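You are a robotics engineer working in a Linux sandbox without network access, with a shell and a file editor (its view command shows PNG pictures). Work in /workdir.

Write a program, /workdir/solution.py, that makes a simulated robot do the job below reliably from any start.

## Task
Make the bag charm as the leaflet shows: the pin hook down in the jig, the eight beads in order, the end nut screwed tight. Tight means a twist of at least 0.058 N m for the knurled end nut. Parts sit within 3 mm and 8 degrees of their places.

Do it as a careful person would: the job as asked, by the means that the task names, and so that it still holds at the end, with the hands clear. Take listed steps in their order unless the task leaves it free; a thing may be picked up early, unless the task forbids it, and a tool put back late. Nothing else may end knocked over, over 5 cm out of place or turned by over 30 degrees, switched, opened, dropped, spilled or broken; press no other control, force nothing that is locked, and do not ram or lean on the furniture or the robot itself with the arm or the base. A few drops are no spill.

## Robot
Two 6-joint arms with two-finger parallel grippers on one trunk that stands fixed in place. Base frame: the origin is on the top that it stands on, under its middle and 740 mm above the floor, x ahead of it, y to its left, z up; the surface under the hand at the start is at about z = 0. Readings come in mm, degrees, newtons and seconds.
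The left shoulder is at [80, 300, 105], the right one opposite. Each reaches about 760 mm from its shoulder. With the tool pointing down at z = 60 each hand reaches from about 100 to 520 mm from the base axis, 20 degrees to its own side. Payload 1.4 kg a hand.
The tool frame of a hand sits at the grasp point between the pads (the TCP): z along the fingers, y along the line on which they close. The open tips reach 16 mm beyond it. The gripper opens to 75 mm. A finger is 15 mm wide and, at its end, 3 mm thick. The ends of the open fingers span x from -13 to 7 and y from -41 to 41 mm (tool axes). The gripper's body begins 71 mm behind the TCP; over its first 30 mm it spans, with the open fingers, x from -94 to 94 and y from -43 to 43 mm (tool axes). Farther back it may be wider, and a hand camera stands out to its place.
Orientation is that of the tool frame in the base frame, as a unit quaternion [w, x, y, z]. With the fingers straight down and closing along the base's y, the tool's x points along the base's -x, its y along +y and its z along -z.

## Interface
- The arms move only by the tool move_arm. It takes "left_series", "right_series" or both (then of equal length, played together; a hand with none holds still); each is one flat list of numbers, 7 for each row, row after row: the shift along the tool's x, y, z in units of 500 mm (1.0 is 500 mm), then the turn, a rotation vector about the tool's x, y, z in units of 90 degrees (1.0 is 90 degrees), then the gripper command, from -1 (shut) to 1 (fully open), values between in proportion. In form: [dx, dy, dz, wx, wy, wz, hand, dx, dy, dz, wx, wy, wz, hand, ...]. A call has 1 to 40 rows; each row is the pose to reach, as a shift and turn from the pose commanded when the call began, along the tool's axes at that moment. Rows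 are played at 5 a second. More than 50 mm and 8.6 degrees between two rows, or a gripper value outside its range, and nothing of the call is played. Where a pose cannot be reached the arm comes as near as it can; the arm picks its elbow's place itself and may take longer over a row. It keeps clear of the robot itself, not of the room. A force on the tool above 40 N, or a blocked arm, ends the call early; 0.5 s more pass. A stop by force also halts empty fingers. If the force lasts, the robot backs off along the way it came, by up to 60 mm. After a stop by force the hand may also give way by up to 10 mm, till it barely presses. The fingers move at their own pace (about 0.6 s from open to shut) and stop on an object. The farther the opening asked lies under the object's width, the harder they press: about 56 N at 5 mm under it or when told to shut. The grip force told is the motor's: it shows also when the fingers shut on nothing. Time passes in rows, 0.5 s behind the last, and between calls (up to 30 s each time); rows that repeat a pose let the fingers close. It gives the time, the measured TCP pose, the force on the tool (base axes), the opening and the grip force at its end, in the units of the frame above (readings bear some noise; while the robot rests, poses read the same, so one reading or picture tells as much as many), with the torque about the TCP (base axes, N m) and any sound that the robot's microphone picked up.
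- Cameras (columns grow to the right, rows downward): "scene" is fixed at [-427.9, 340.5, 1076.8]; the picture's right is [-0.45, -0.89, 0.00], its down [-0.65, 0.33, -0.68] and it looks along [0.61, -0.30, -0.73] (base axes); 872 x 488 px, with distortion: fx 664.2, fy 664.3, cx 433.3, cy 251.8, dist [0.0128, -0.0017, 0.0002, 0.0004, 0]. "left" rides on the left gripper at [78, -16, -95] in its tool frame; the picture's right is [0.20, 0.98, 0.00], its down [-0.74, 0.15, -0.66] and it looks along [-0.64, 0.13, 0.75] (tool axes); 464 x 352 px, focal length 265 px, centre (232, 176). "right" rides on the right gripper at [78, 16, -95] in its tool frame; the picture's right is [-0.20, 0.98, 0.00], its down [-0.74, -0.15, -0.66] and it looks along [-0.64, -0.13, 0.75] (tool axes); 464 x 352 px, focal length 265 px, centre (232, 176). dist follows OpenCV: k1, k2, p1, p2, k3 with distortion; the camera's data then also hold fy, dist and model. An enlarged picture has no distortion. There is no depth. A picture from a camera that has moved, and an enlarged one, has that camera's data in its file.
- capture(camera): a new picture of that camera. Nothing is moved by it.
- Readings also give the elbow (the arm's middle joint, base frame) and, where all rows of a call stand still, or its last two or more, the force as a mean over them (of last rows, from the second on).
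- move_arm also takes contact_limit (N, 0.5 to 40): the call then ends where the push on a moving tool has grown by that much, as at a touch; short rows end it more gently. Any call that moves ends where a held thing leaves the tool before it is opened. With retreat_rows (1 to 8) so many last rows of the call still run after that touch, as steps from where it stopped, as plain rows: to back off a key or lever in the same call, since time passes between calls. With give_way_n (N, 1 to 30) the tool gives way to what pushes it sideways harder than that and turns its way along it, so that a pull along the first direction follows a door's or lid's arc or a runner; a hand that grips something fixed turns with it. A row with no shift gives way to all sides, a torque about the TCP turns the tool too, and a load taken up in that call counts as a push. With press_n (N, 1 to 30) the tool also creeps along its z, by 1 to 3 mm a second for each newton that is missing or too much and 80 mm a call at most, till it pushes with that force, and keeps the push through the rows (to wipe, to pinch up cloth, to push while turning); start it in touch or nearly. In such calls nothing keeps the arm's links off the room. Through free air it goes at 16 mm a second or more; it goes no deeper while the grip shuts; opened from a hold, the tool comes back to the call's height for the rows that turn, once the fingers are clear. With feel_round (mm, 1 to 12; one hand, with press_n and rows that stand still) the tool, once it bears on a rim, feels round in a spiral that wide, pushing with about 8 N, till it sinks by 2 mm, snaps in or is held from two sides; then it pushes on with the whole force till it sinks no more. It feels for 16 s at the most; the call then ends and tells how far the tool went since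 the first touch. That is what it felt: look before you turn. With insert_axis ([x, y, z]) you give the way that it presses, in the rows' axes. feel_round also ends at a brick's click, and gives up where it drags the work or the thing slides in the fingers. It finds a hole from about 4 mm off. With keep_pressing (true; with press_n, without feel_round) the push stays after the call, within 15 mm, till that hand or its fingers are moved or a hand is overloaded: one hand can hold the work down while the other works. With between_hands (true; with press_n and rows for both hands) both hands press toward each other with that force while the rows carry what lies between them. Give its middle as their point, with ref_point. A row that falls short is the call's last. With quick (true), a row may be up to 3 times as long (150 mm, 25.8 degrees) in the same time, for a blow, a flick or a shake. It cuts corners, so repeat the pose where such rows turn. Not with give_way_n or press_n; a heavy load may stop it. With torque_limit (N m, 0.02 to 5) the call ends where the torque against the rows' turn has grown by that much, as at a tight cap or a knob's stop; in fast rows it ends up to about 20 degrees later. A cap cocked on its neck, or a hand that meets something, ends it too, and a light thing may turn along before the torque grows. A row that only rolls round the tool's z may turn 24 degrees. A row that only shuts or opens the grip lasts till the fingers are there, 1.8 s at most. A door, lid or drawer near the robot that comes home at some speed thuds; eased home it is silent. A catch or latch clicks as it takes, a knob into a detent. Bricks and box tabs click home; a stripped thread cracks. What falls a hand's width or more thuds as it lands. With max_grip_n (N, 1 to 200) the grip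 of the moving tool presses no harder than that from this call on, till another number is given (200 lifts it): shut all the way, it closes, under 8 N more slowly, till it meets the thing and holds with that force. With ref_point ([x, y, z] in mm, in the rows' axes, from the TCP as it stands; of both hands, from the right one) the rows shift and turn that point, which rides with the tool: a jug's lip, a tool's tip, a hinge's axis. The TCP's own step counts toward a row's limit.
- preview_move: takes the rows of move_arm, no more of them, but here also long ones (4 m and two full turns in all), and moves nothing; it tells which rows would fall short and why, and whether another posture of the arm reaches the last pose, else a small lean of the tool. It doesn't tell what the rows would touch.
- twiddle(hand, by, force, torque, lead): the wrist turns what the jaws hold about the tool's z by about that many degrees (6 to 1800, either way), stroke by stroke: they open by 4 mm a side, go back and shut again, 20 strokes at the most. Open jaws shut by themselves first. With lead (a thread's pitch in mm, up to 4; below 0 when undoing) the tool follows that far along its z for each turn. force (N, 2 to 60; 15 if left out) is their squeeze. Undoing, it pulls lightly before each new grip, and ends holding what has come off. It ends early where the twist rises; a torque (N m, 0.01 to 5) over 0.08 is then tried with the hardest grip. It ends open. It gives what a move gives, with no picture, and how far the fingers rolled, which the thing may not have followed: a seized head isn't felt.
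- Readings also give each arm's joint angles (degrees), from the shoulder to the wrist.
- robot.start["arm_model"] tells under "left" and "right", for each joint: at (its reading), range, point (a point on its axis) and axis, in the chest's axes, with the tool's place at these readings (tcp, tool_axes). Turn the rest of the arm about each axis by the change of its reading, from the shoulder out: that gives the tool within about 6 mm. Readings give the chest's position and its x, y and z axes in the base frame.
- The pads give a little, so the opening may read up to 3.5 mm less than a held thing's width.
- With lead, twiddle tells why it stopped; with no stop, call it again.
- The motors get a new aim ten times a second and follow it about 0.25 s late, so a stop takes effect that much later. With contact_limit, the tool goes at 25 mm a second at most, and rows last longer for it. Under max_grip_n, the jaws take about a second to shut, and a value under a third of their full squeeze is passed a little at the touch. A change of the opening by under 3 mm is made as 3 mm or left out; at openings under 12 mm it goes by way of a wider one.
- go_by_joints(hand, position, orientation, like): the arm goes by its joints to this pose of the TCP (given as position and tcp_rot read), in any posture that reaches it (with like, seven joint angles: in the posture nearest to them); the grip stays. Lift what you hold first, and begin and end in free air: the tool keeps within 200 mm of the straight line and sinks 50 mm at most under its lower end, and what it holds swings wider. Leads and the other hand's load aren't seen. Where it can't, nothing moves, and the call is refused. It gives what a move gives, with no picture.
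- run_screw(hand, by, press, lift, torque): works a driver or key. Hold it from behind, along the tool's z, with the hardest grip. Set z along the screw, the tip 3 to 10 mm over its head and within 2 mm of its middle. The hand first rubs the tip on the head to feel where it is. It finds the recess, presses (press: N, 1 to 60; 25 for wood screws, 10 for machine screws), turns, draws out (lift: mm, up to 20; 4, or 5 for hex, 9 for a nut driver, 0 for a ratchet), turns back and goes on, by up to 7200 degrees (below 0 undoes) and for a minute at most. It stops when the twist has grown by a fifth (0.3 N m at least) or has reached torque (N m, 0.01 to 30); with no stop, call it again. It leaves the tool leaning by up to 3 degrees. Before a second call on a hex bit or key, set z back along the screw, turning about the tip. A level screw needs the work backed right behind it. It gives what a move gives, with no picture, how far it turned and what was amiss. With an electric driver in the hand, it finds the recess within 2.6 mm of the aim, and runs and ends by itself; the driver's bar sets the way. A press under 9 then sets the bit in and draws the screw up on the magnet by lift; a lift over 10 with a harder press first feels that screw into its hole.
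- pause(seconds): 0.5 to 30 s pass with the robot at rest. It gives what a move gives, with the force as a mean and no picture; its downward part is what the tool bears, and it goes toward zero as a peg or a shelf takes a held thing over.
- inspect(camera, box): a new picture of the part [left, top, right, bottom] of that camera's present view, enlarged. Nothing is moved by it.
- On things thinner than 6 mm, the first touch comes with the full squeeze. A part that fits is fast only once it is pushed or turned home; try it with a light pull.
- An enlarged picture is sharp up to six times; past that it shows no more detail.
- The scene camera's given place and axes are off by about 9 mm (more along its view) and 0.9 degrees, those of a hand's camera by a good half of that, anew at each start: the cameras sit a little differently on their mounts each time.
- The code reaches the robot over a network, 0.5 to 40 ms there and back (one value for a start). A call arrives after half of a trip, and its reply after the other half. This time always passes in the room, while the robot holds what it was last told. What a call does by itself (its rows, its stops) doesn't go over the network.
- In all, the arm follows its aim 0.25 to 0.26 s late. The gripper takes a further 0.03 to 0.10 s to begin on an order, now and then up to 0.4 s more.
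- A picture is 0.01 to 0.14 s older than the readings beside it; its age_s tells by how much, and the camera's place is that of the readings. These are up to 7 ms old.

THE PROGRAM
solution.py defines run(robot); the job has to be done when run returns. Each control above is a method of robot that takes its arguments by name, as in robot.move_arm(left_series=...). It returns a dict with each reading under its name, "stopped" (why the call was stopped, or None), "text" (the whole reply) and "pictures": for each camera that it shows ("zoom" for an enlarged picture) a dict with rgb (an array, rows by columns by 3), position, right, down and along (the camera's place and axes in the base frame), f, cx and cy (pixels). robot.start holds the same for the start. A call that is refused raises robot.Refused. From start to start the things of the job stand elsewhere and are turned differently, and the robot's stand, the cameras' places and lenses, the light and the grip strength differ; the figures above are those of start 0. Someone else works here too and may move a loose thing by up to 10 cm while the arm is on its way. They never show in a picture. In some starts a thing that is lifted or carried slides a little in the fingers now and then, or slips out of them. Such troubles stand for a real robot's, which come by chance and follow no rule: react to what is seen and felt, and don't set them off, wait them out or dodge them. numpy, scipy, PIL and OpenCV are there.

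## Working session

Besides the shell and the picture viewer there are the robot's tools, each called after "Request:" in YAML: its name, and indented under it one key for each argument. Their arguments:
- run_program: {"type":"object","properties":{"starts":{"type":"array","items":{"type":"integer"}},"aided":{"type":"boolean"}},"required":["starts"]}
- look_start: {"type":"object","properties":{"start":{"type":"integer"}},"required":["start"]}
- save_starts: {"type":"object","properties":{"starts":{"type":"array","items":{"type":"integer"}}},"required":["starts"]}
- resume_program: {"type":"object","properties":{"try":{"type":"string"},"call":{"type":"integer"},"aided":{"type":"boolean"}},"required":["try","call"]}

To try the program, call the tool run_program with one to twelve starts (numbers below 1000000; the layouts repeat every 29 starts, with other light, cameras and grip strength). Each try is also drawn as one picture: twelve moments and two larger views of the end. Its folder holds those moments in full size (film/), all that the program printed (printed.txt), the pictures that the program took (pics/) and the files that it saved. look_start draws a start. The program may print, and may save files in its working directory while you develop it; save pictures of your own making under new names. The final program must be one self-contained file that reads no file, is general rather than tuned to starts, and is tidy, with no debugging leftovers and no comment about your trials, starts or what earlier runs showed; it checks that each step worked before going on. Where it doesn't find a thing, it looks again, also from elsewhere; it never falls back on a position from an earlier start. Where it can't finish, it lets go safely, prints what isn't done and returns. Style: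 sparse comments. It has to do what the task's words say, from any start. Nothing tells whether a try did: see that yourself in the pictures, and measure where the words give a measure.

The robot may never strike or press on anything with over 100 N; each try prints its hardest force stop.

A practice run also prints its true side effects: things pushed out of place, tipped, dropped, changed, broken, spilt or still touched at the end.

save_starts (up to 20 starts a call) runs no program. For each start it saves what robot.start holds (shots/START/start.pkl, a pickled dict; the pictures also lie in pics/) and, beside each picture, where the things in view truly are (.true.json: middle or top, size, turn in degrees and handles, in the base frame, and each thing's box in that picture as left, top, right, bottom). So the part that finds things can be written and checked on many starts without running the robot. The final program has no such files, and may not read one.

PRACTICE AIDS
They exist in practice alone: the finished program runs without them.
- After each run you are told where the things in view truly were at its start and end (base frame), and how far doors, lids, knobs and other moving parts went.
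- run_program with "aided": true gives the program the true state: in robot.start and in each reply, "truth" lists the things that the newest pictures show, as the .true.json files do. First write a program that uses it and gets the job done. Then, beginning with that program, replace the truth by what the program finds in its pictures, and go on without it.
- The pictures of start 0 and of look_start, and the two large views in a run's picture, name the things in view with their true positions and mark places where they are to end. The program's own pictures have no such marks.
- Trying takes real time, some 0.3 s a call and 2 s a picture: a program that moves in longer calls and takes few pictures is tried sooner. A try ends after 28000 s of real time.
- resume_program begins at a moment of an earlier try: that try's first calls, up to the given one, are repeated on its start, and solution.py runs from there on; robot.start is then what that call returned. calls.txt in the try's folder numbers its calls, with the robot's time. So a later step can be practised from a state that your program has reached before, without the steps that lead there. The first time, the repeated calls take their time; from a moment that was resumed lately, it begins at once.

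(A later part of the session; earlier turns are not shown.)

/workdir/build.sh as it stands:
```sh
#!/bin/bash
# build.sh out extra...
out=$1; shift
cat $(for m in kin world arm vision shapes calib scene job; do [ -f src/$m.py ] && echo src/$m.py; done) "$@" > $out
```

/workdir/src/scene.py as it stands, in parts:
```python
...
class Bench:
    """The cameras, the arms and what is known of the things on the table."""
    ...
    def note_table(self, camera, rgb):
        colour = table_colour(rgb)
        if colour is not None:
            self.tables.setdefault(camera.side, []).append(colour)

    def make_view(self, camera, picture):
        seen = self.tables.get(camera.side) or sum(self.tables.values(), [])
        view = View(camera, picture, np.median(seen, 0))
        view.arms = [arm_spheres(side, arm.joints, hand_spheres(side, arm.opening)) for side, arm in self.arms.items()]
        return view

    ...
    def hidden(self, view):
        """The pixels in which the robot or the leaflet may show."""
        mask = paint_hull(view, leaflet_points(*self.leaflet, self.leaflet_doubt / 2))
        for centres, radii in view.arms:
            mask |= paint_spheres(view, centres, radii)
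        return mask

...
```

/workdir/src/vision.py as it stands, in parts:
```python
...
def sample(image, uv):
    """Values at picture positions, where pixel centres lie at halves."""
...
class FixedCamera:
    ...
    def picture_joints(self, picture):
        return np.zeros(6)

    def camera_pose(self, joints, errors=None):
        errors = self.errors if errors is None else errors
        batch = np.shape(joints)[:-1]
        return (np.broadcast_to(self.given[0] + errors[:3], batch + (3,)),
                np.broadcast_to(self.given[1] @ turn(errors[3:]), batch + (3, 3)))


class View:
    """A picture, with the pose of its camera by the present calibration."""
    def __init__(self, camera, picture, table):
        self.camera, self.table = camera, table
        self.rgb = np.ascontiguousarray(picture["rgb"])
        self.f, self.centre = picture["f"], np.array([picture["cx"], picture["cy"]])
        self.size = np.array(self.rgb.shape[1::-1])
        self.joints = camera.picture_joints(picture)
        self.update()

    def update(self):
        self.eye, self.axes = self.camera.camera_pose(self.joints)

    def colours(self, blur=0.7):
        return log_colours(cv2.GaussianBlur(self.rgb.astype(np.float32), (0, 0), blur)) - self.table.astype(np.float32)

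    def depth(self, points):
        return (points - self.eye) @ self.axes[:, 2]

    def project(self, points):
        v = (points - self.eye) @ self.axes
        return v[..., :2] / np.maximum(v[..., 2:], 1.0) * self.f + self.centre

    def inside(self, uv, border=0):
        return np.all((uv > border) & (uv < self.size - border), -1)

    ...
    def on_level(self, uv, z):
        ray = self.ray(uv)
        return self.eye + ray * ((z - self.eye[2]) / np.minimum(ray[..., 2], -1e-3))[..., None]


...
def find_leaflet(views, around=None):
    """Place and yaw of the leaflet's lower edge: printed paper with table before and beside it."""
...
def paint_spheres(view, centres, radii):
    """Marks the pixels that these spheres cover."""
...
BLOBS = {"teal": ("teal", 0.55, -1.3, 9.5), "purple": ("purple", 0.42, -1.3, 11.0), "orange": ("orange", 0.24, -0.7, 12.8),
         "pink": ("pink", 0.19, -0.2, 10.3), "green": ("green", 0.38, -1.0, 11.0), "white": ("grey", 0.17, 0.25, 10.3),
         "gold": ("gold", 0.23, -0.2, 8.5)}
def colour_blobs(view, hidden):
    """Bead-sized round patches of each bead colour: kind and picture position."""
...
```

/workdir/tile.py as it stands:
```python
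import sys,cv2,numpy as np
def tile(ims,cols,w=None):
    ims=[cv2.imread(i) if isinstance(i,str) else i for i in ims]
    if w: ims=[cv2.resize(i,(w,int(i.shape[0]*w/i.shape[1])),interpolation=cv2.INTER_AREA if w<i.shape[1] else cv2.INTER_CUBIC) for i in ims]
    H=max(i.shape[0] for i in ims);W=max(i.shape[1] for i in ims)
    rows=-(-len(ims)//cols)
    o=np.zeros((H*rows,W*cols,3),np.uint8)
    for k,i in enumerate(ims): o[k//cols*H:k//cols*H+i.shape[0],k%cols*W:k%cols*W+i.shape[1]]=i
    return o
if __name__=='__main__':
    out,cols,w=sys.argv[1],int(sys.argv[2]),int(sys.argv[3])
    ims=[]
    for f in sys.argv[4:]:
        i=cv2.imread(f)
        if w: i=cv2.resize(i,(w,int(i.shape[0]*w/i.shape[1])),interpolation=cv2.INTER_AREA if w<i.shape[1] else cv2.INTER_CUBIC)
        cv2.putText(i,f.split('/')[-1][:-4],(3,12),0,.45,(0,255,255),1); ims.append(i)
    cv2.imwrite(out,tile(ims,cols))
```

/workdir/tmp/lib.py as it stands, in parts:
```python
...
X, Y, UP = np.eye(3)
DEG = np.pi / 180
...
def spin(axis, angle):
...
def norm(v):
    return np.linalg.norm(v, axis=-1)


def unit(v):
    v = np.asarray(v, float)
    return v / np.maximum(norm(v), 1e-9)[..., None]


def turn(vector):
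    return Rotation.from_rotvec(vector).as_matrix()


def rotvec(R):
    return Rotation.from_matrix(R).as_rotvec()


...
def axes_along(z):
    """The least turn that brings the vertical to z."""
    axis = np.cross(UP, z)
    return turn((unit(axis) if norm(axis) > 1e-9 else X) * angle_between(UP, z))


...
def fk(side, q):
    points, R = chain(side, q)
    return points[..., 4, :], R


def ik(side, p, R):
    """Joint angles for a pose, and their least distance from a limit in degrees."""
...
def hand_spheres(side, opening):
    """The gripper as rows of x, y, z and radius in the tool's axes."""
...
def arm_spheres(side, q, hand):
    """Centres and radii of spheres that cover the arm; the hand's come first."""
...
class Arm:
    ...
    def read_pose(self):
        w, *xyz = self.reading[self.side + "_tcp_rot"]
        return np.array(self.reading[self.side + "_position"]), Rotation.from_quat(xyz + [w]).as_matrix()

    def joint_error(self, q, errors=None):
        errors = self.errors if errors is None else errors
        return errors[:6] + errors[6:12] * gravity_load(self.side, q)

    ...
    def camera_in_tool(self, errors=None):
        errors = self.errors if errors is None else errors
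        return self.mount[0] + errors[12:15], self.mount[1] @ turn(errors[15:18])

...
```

```bash
cd /workdir; cat > src/shapes.py <<'E'


# ------------------------------------------------- shapes and their fitting

def ring(radius, z, count=72):
    a = np.arange(count) * 2 * np.pi / count
    return np.c_[radius * np.cos(a), radius * np.sin(a), np.full(count, z)]


def rectangle(half_x, half_y, z, x=0.0):
    return np.array([(x + s * half_x, t * half_y, z) for s, t in ((-1, -1), (1, -1), (1, 1), (-1, 1))], float)


def trace(corners, gap, closed=True):
    """Evenly spaced points and directions along a line through corners."""
    corners = np.r_[corners, corners[:1]] if closed else np.asarray(corners, float)
    steps = np.diff(corners, axis=0)
    length = np.r_[0, np.cumsum(norm(steps))]
    count = max(2, int(length[-1] / gap))
    at = (np.arange(count) + 0.5) / count * length[-1]
    i = np.searchsorted(length, at) - 1
    return corners[i] + unit(steps[i]) * (at - length[i])[:, None], unit(steps[i])


def outline(points, eye):
    """The corners of a convex body's outline as seen from the eye."""
    v = (points - eye) @ axes_along(unit(points.mean(0) - eye))
    hull = cv2.convexHull((1e3 * v[:, :2] / v[:, 2:]).astype(np.float32), returnPoints=False)
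    return points[hull.ravel()]


class Solid:
    """A convex body with lines on its faces, given as (corners, normal of the face)."""

    def __init__(self, points, lines, gap):
        self.points, self.gap = points, gap
        self.radius = norm(points).max()
        self.lines = [(*trace(corners, gap), np.asarray(normal, float)) for corners, normal in lines]

    def edges(self, eye):
        parts = [trace(outline(self.points, eye), self.gap)]
        for points, directions, normal in self.lines:
            facing = np.sum(unit(eye - points) * normal, -1) > 0.15
            parts.append((points[facing], directions[facing]))
        return [np.concatenate(part) for part in zip(*parts)]


def turned_part(profile, hole, holes=(-1, 1)):
    """A body of revolution from its upper half's (radius, height) pairs, ending at the flat's rim."""
    flat, top = profile[-1]
    points = np.concatenate([ring(r, s * z) for r, z in profile for s in (-1, 1)])
    lines = [(ring(flat, s * top), s * UP) for s in (-1, 1)] + [(ring(hole, s * top), s * UP) for s in holes]
    return Solid(points, lines, 0.9)


def ball(radius, half_height, hole):
    heights = radius * np.sin(np.linspace(0, np.arcsin(half_height / radius), 12))
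    return turned_part([(np.sqrt(radius ** 2 - z * z), z) for z in heights], hole)


def barrel(radius, flat, half_height, hole):
    return turned_part([(radius - (radius - flat) * s * s, s * half_height) for s in np.linspace(0, 1, 8)], hole)


def cube(half, chamfer, hole):
    faces = [spin(0, k * np.pi / 2) for k in range(4)] + [spin(1, s * np.pi / 2) for s in (-1, 1)]
    lines = [(rectangle(half - chamfer, half - chamfer, half) @ R.T, R @ UP) for R in faces]
    points = np.concatenate([corners for corners, _ in lines])
    return Solid(points, lines + [(ring(hole, s * half), s * UP) for s in (-1, 1) for _ in range(3)], 0.9)


def block(half_x, half_y, height, gap, marks=()):
    top = rectangle(half_x, half_y, height)
    return Solid(np.r_[top, top * [1, 1, 0]], [(corners, UP) for corners in (top, *marks)], gap)


class Kind:
    def __init__(self, name, shape, width, height, count, tint):
        self.name, self.shape, self.count, self.tint = name, shape, count, tint
        self.width, self.height = width, height


HOLE = 3.4
KINDS = {kind.name: kind for kind in (
    Kind("gold", turned_part([(9.5, 3.3), (8.3, 4.5)], HOLE), 19, 9, 2, "gold"),
    Kind("teal", barrel(9, 6.5, 10, HOLE), 18, 20, 2, "teal"),
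    Kind("white", ball(10.5, 9, HOLE), 21, 18, 2, "grey"),
    Kind("orange", ball(13, 11.5, HOLE), 26, 23, 1, "orange"),
    Kind("purple", cube(8.5, 1.0, HOLE), 17, 17, 1, "purple"),
    Kind("nut", turned_part([(7.5, 6.7), (6.7, 7.5)], 3.0, holes=(-1,)), 15, 15, 1, "grey"),
    Kind("pink", ball(10.5, 9, HOLE), 21, 18, 1, "pink"),
    Kind("green", cube(8.5, 1.0, HOLE), 17, 17, 1, "green"),
    Kind("black", barrel(9, 6.5, 10, HOLE), 18, 20, 1, "grey"))}
ORDER = ["gold", "teal", "white", "orange", "white", "purple", "teal", "gold"]

BOARD_TOP, JIG_TOP = 10.0, 34.0
BOARD_HALF, JIG_HALF = np.array([85.0, 60.0]), np.array([38.0, 23.0])
BOARD = block(*BOARD_HALF, BOARD_TOP, 5.0)
JIG = block(*JIG_HALF, JIG_TOP, 1.5, [rectangle(9.6, 3.0, JIG_TOP)])


def behind_fingers(eye, points, pose, opening):
    """Which points the fingers or body of a hand at this pose hide from the eye."""
    p, R = pose
    eye, points = (eye - p) @ R, (points - p) @ R
    hidden = np.zeros(len(points), bool)
    for sign, out in itertools.product((-1, 1), (0.4, 2, 5, 9, 14, 20)):
        share = (sign * (opening / 2 + out) - eye[1]) / (points[:, 1] - eye[1] + 1e-9)
        x, _, z = (eye + share[:, None] * (points - eye)).T
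        thick = np.interp(z, [-60, -8, 16], [30, 6, 3])
        hidden |= ((share > 0) & (share < 1) & (z < 17) & (z > -70) & (out < thick)
                   & (x < 7.5 - 0.06 * z) & (x > np.interp(z, [-60, -30, 17], [-70, -41, -5])))
    share = (-62 - eye[2]) / (points[:, 2] - eye[2] + 1e-9)
    x, y, _ = (eye + share[:, None] * (points - eye)).T
    return hidden | ((share > 0) & (share < 1) & (x < 14) & (x > -95) & (np.abs(y) < 50))


def seen_edges(view, shape, pose):
    """World points of a shape's visible edges, their picture positions and normals there."""
    p, R = pose
    points, directions = shape.edges((view.eye - p) @ R)
    points, directions = p + points @ R.T, directions @ R.T
    uv = view.project(points)
    along = unit(view.project(points + 0.1 * directions) - uv)
    keep = view.inside(uv, 3) & ~view.covered(points)
    return points[keep], uv[keep], along[keep] @ [[0, 1], [-1, 0]], keep.mean()


def edge_field(view, shrink):
    """Edge direction as a doubled-angle vector of up to unit length, at a lower resolution."""
    if shrink not in view.fields:
        image = view.rgb.astype(np.float32)
        if shrink > 1:
            image = cv2.resize(image, None, fx=1 / shrink, fy=1 / shrink, interpolation=cv2.INTER_AREA)
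        image = cv2.GaussianBlur(image, (0, 0), 0.8 if shrink > 1 else 1.1)
        light = image.mean(2, keepdims=True) + 30
        dx, dy = (cv2.Sobel(image, -1, *order) / (8 * light) for order in ((1, 0), (0, 1)))
        xx, yy, xy = (dx * dx).sum(2), (dy * dy).sum(2), (dx * dy).sum(2)
        view.fields[shrink] = np.stack([xx - yy, 2 * xy], -1) / (xx + yy + 0.035 ** 2)[..., None]
    return view.fields[shrink]


def doubled(normals):
    return np.c_[normals[:, 0] ** 2 - normals[:, 1] ** 2, 2 * normals[:, 0] * normals[:, 1]]


def match(view, shape, poses, reach, grain=0.5, count=3):
    """The best of these poses, each slid across the view by up to reach; grain is mm a cell."""
    scale = view.f / view.depth(poses[0][0])
    shrink = max(1, int(round(grain * scale)))
    r = int(np.ceil(reach * scale / shrink))
    field = np.pad(edge_field(view, shrink), ((r, r + 1), (r, r + 1), (0, 0)))
    windows = np.lib.stride_tricks.sliding_window_view(field, (2 * r + 1, 2 * r + 1), (0, 1))
    found = []
    for p, R in poses:
        _, uv, normals, _ = seen_edges(view, shape, (p, R))
        if len(uv) < 12:
            continue
        column, row = (uv / shrink).astype(int).T
        scores = np.einsum("nc,ncij->ij", doubled(normals).astype(np.float32), windows[row, column]) / (len(uv) + 25)
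        i, j = np.unravel_index(scores.argmax(), scores.shape)
        ray = view.ray(view.project(p) + shrink * np.array([j - r, i - r]))
        found.append((float(scores[i, j]), (view.eye + ray * norm(p - view.eye), R)))
    return sorted(found, key=lambda f: -f[0])[:count]


def edge_offsets(view, uv, normals, reach):
    """How far along each normal the likeliest edge lies, and how clear it is (0 to 1)."""
    if "smooth" not in view.fields:
        view.fields["smooth"] = cv2.GaussianBlur(view.rgb.astype(np.float32), (0, 0), 0.7)
    step = max(0.5, reach / 12)
    steps = np.arange(-int(reach / step) - 2, int(reach / step) + 3) * step
    across = normals @ [[0, 1], [-1, 0]]
    at = uv[:, None, None] + steps[:, None, None] * normals[:, None, None] + np.array([[-1.5], [0], [1.5]]) * across[:, None, None]
    profile = sample(view.fields["smooth"], at).mean(2)
    slope = norm(profile[:, 2:] - profile[:, :-2]) / (2 * step) / (profile.mean((1, 2))[:, None] + 30)
    before, middle, after = slope[:, :-2], slope[:, 1:-1], slope[:, 2:]
    clear = middle ** 2 / (middle ** 2 + 0.03 ** 2) * ((middle >= before) & (middle > after))
    pick = (clear * middle ** 0.3 * np.exp(-(steps[2:-2] / reach) ** 2)).argmax(1)
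    a, b, c = (v[np.arange(len(uv)), pick] for v in (before, middle, after))
    return steps[2:-2][pick] + step * np.clip(0.5 * (a - c) / (a - 2 * b + c - 1e-9), -0.5, 0.5), clear[np.arange(len(uv)), pick]


class Fit:
    """A shape's pose, fitted to the edges in some views.

    It is held to the prior pose by spread: shifts and turns along and about the given axes.
    """

    def __init__(self, views, shape, pose, spread, axes=np.eye(3), prior=None, reach=1.2):
        self.p, self.R = pose
        prior = pose if prior is None else prior
        hold = np.kron(np.eye(2), axes.T) / np.asarray(spread, float)[:, None]
        for share in (1, 1, 0.6, 0.4, 0.25, 0.2, 0.2):
            rows, wants = [hold], [-hold @ np.r_[self.p - prior[0], rotvec(self.R @ prior[1].T)]]
            support, self.shown = [], 0.0
            for view in views:
                points, uv, normals, shown = seen_edges(view, shape, self.pose)
                if len(points) < 8:
                    continue
                scale = view.f / view.depth(points)
                span = max(2.0, reach * share * scale.mean())
                offset, clear = edge_offsets(view, uv, normals, span)
                push = normals @ view.axes[:, :2].T - np.sum(normals * (uv - view.centre), 1)[:, None] / view.f * view.axes[:, 2]
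                weight = np.sqrt(clear / (1 + (offset / (0.35 * span)) ** 2)) / max(1.0, 0.12 * scale.mean())
                rows.append(np.c_[push, np.cross(points - self.p, push)] * (scale * weight)[:, None])
                wants.append(offset * weight)
                facing = np.sum(sample(edge_field(view, 1), uv + offset[:, None] * normals) * doubled(normals), 1)
                support.append(np.maximum(facing, 0) * np.exp(-(offset / max(1.0, 0.2 * scale.mean())) ** 2))
                self.shown = max(self.shown, shown)
            rows = np.concatenate(rows)
            self.doubt = np.linalg.inv(rows.T @ rows)
            change = self.doubt @ (rows.T @ np.concatenate(wants))
            self.p, self.R = self.p + change[:3], turn(change[3:]) @ self.R
        support = np.concatenate(support + [np.zeros(10)])
        self.score = support.mean()

    @property
    def pose(self):
        return self.p, self.R


def search(view, shape, poses, reach, spread, axes=np.eye(3), grain=0.5, count=3, others=()):
    """The best fit that grows from the best matches; None if the shape is out of view."""
    fits = [Fit([view, *others], shape, pose, spread, axes, reach=2.4 * grain)
            for _, pose in match(view, shape, poses, reach, grain, count)]
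    return max(fits, key=lambda fit: fit.score, default=None)
E
cat > src/calib.py <<'E'


# ------------------------------------------------------------- calibration

class Mark:
    """A thing at rest that the cameras are calibrated on: x, y, z and yaw."""

    def __init__(self, place, yaw=0.0, level=None, doubt=6.0):
        self.state = np.r_[place, yaw]
        self.level, self.doubt = place[2] if level is None else level, doubt

    @property
    def pose(self):
        return self.state[:3], spin(2, self.state[3])


class Sighting:
    """The direction, and perhaps the distance, at which a camera saw a point of a mark."""

    def __init__(self, view, mark, uv, blur, point=(0, 0, 0), distance=None):
        self.camera, self.joints, self.mark, self.point = view.camera, view.joints, mark, point
        self.direction = view.ray(uv) @ view.axes
        self.noise = np.hypot(blur / view.f, 0.0006)
        self.distance = distance


def adjust(cameras, sightings, held=()):
    """Fits the cameras' and joints' errors and the marks' places to all sightings.

    held lists (camera, place in the tool's axes) as measured on the fingertips.
    """
    marks = list(dict.fromkeys(s.mark for s in sightings))
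    ends = np.cumsum([0] + [len(camera.errors) for camera in cameras])
    spread = np.concatenate([camera.SPREAD for camera in cameras])
    groups = [[s for s in sightings if s.camera is camera] for camera in cameras]
    sightings = sum(groups, [])
    joints = [np.reshape([s.joints for s in group], (-1, 6)) for group in groups]
    index = np.array([marks.index(s.mark) for s in sightings])
    point, direction, noise = (np.array([getattr(s, name) for s in sightings], float) for name in ("point", "direction", "noise"))
    distance = np.array([s.distance or np.inf for s in sightings])
    first = np.array([mark.state for mark in marks])
    level, doubt = np.array([(mark.level, mark.doubt) for mark in marks]).T
    cache = {}

    def misfits(x):
        errors = np.split(x[:ends[-1]] * spread, ends[1:-1])
        for camera, q, e in zip(cameras, joints, errors):
            if camera not in cache or np.any(cache[camera][0] != e):
                cache[camera] = (e, *camera.camera_pose(q, e))
        eye, axes = (np.concatenate([cache[camera][k] for camera in cameras]) for k in (1, 2))
        states = first + x[ends[-1]:].reshape(-1, 4) * [1, 1, 1, 0.02]
        world = states[index, :3] + np.einsum("nij,nj->ni", spin(2, states[index, 3]), point)
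        seen = np.einsum("ni,nij->nj", world - eye, axes)
        off = np.c_[np.cross(unit(seen), direction) / noise[:, None], (norm(seen) / distance - np.isfinite(distance)) / 0.012]
        size = norm(off)[:, None] + 1e-9
        tips = [(camera.camera_in_tool(errors[cameras.index(camera)])[0] - place) / 0.3 for camera, place in held]
        return np.concatenate([(off * np.sqrt(4 * np.log1p(size ** 2 / 4)) / size).ravel(), x[:ends[-1]],
                               x[ends[-1]:] / 200, (states[:, 2] - level) / doubt, *tips])

    x = np.r_[np.concatenate([camera.errors for camera in cameras]) / spread, np.zeros(first.size)]
    result = least_squares(misfits, x, max_nfev=30, xtol=1e-4, ftol=1e-4)
    for camera, e in zip(cameras, np.split(result.x[:ends[-1]] * spread, ends[1:-1])):
        camera.errors = e
    for mark, state in zip(marks, first + result.x[ends[-1]:].reshape(-1, 4) * [1, 1, 1, 0.02]):
        mark.state = state
    for s, off in zip(sightings, result.fun[:4 * len(sightings)].reshape(-1, 4)):
        s.misfit = off


def clusters(places, radius, count):
    """Index lists of the biggest groups of places that lie within radius of one of them."""
    near = norm(places[:, None, :2] - places[None, :, :2]) < radius
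    groups = []
    while near.any() and len(groups) < count:
        members = np.flatnonzero(near[near.sum(1).argmax()])
        groups.append(members)
        near[:, members] = near[members] = False
    return groups


def rest_level(kind, z):
    """The height of a standing part's middle, on the table or on a board, whichever is nearer z."""
    return kind.height / 2 + BOARD_TOP * (z > kind.height / 2 + BOARD_TOP / 2)


def calibrate_roughly(cameras, blobs):
    """Calibrates on colour blobs (view, kind's name, position); gives the beads as (kind, mark)."""
    beads = []
    for radius, blur, names in ((70, 4.0, ("purple", "orange", "pink", "green")), (28, 1.5, BLOBS), (14, 0.7, BLOBS), (11, 0.5, BLOBS)):
        known, beads, sightings = beads, [], []
        for name in names:
            kind, seen = KINDS[name], [(view, uv) for view, n, uv in blobs if n == name]
            for view, _ in seen:
                view.update()
            places = np.reshape([view.on_level(uv, kind.height / 2 + 5) for view, uv in seen], (-1, 3))
            for members in clusters(places, radius, kind.count):
                mark = Mark(np.median(places[members], 0))
                for other, before in known:
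                    if other is kind and radius < 20 and norm(before.state[:2] - mark.state[:2]) < 12:
                        mark.level, mark.doubt = rest_level(kind, before.state[2]), 3.0 if radius > 12 else 1.5
                if len(members) > 1:
                    beads.append((kind, mark))
                    vague = 2.5 if name in ("gold", "white") else 1
                    sightings += [Sighting(view, mark, uv, vague * blur * view.f / 265) for view, uv in (seen[i] for i in members)]
        if sightings:
            adjust(cameras, sightings)
    return beads
E
python3 - <<'E'
import re
s=open('/workdir/src/vision.py').read()
s=s.replace('''        self.joints = camera.picture_joints(picture)
        self.update()
''','''        self.joints = camera.picture_joints(picture)
        self.hands, self.fields = [], {}
        self.update()
''')
s=s.replace('''        self.eye, self.axes = self.camera.camera_pose(self.joints)
''','''        self.eye, self.axes = self.camera.camera_pose(self.joints)
        self.arms = [(arm.side, q + arm.joint_error(q), opening) for arm, q, opening in self.hands]
        self.tools = [(fk(side, q), opening) for side, q, opening in self.arms]

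    def covered(self, points):
        hidden = np.zeros(len(points), bool)
        for pose, opening in self.tools:
            if norm(pose[0] - points[0]) < norm(self.eye - points[0]) + 50:
                hidden |= behind_fingers(self.eye, points, pose, opening)
        return hidden
''')
open('/workdir/src/vision.py','w').write(s)
s=open('/workdir/src/scene.py').read()
s=s.replace('''        view.arms = [arm_spheres(side, arm.joints, hand_spheres(side, arm.opening)) for side, arm in self.arms.items()]
''','''        view.hands = [(arm, view.joints if arm is camera else ik(arm.side, *arm.read_pose())[0], arm.opening)
                      for arm in self.arms.values()]
        view.update()
''')
s=s.replace('''        for centres, radii in view.arms:
            mask |= paint_spheres(view, centres, radii)''','''        for side, q, opening in view.arms:
            mask |= paint_spheres(view, *arm_spheres(side, q, hand_spheres(side, opening)))''')
open('/workdir/src/scene.py','w').write(s)
E
cat > tmp/ds.py <<'E'
import sys,pickle,json,time,types,glob;sys.path.insert(0,'/workdir');sys.path.insert(0,'/workdir/tmp')
from tile import tile
from lib import *
import lib
np.set_printoptions(precision=2,suppress=True,linewidth=200)
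RUNS={int(r.split('start')[1]):r for r in glob.glob('/workdir/runs/00[78]_start*')}
NAME={'gold':'gold','teal':'teal','white':'white','large':'orange','purple':'purple','knurled':'nut','pink':'pink','green':'green','black':'black'}
def truth(s):
    T=json.load(open(f'/workdir/shots/{s%29}/pics/000_scene.true.json'))['things']
    return [(NAME[t['name'].split()[0]],np.array(t['centre']),t['tilt'],t['yaw']) for t in T if t['name'].split()[0] in NAME]
def load(s):
    D=pickle.load(open(RUNS[s]+'/log.pkl','rb'))
    b=Bench(types.SimpleNamespace(start=D['start'])); cams={c.side:c for c in b.cameras}; V=[]
    for e in D['log']:
        if e['tag']=='survey': b.note_table(cams[e['side']],cv2.imdecode(e['png'],1))
    for e in D['log']:
        v=View.__new__(View); v.camera=cams[e['side']]; v.table=np.median(b.tables[e['side']],0); v.rgb=cv2.imdecode(e['png'],1); v.f=e['f']; v.centre=e['centre']; v.size=np.array(v.rgb.shape[1::-1]); v.joints=e['joints']; v.fields={}
        v.hands=[]
        for arm,(c,r) in zip(b.arms.values(),e['arms']):
            op=e.get('opening',75); H=hand_spheres(arm.side,op)[:,:3]; C=c[:len(H)]
            R=Rotation.align_vectors(C-C.mean(0),H-H.mean(0))[0].as_matrix(); p=C.mean(0)-R@H.mean(0)
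            v.hands.append((arm,v.joints if arm is v.camera else ik(arm.side,p,R)[0],op))
        v.update(); v.e=e; v.tag=e['tag']; V.append(v)
    b.leaflet,_=find_leaflet([V[0]]); b.leaflet_doubt=30
    return b,V
def draw(v,shape,pose,im=None,col=(0,255,0),k=1):
    if im is None: im=cv2.resize(v.rgb[...,::-1],None,fx=k,fy=k,interpolation=cv2.INTER_CUBIC)
    for u in seen_edges(v,shape,pose)[1]*k: im[int(u[1]):int(u[1])+1+(k>1),int(u[0]):int(u[0])+1+(k>1)]=col
    return im
def crop(im,uv,r,w=200):
    return cv2.resize(cv2.getRectSubPix(im,(int(2*r),int(2*r)),(float(uv[0]),float(uv[1]))),(w,w),interpolation=cv2.INTER_CUBIC)
E
./build.sh tmp/lib.py; cat > tmp/k.py <<'E'
from ds import *
for s in sorted(RUNS):
    b,V=load(s);t=time.time()
    blobs=[(v,k,uv) for v in V if v.tag in('tile','survey') for k,uv,_ in colour_blobs(v,b.hidden(v))]
    beads=calibrate_roughly(b.cameras,blobs); T=truth(s)
    o=[]
    for k,m in beads:
        c=[t[1] for t in T if t[0]==k.name]
        d=min((m.state[:3]-x for x in c),key=norm) if c else None
        o.append(k.name[:2]+(str(d.round().astype(int)) if c else '?'))
    print(s,len(blobs),round(time.time()-t,1),*o)
    print('   ',*[(a.errors[:6]/DEG).round(1) for a in b.arms.values()])
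E
python3 tmp/k.py
```

```text
0 90 3.7 te[3 0 2] te[ 2 -1  1] pu[5 0 0] or[ 3 -1 -2] pi[ 2 -1 -2] gr[4 1 5] wh[4 0 2] wh[2 0 7] go[4 0 1] go[1 0 0]
    [-0.9  0.5 -0.4 -1.  -1.5 -1.9] [-0.1  0.6 -0.2 -0.6 -0.2  0.5]
3 74 3.5 te[ 3 -6  1] te[ 19 -11   0] pu[ 15 -10   0] or[ 7 -3  1] pi[ 6 -9  0] gr[21 -8 -1] wh[17 -6  9] wh[ 86 219  10] go[10 -9  7] go[19 -3  0]
    [-1.4  0.3 -0.4 -4.  -0.  -2.2] [-2.1  0.4  0.5 -0.7 -1.6  0.8]
5 77 3.6 te[-3  1  9] te[-12   6   0] pu[-6 -1  8] or[-4  7  0] pi[1 9 1] gr[-11   6   0] wh[-8  9  1] wh[ 3  1 10] go[-5 10  0]
    [ 1.9  0.3  0.3  1.2  1.6 -2.6] [ 1.6  0.2 -0.  -3.1 -0.9 -0.7]
8 75 3.5 te[0 1 1] te[ 0 -1 -1] pu[0 1 0] or[-2 -1  0] pi[0 0 1] gr[ 1  1 -2] wh[ 1 -1  0] wh[-1 -1  2] go[ 1 -1 -1] go[ 2 -1 -1]
    [-0.8  0.8  0.1 -1.2 -1.5  1.7] [ 0.2  0.7 -0.2  0.1  0.9 -0.3]
11 76 3.1 te[-8 -7  1] te[-15  -4   3] pu[-9 -5  1] or[-14 -16  -4] pi[-10 -12  -2] gr? wh[-14 -17   0] wh[-14   7  10] go[-8 -3  7] go[-15  -1   6]
    [-2.1 -0.2 -0.4 -0.  -0.8  2.3] [-1.9  0.7  0.3  4.8 -1.1  0. ]
15 92 3.2 te[-8  2  2] te[-10   7   1] pu[-12  11  -3] or? pi[-2  6  0] gr[-14   7  -1] wh[-11   8   1] wh[-11  -2   8] go[-9 11  0] go[-14   9   0]
    [1.3 0.2 0.6 1.6 0.4 2.2] [ 2.3 -0.2  0.  -2.2  1.7  3.5]
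17 80 3.1 te[-13   1   2] te[-15   1   0] pu[-15   2  -2] or[-13   1   1] pi[-12   2   0] gr[-14   0   0] wh[-15   1   1] wh[-13   0   6] go[-15   2   0] go[-14   1   0]
    [ 0.1  0.3  0.   3.1 -0.7 -4.8] [ 0.8 -0.1  0.4  1.5  1.2  3.3]
21 102 3.3 te[-12  -2  -2] te[-11  -2  -3] pu[-13   0   0] or[-18   1   1] pi[-17   0   0] gr[-10   1  -1] wh[-18  -1   0] wh[-15  -1   1] go[-15   0   2] go[-15  -1  -1]
    [-1.2  0.7  0.1  1.9 -1.1  2.2] [0.2 0.9 0.1 3.5 1.4 0.2]
25 93 3.7 te[-7 -1  0] te[-10   1   0] pu[-9 -2 -3] or[-10   0   0] pi[-10  -3  -3] gr[-6  1 -1] wh[-8 -2  2] wh[-9 -3  0] go[-7 -2  0] go[-11  -3   1]
    [-1.5  0.8  0.   1.7 -2.9 -1.6] [ 0.8  0.4 -0.   1.9  1.9 -4.2]
26 92 3.0 te[ 0 -3  1] te[-1 -4 -2] pu[ 1 -3 -1] or? pi? gr[ 3 -1 -2] wh[ 0 -4  0] wh[ 0 -3  2] go[2 0 0] go[-1 -4  1]
    [-1.   0.7 -0.2 -0.7 -1.3 -2.6] [ 0.5  0.3  0.4 -1.1  1.6 -0.8]
```

```bash
cd /workdir && wc -l src/*.py && cat build.sh && ls runs
```

```text
  123 src/arm.py
  107 src/calib.py
   37 src/devlib.py
   48 src/exp1.py
   23 src/exp2.py
   37 src/exp3.py
  146 src/kin.py
   91 src/kin0.py
   96 src/scene.py
  227 src/shapes.py
  200 src/vision.py
   76 src/world.py
 1211 total
#!/bin/bash
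# build.sh out extra...
out=$1; shift
cat $(for m in kin world arm vision shapes calib scene job; do [ -f src/$m.py ] && echo src/$m.py; done) "$@" > $out
003_start6
004_start6
004_start7
005_start6
005_start7
006_start26
007_start0
007_start26
008_start11
008_start15
008_start17
008_start21
008_start25
008_start3
008_start5
008_start8
```

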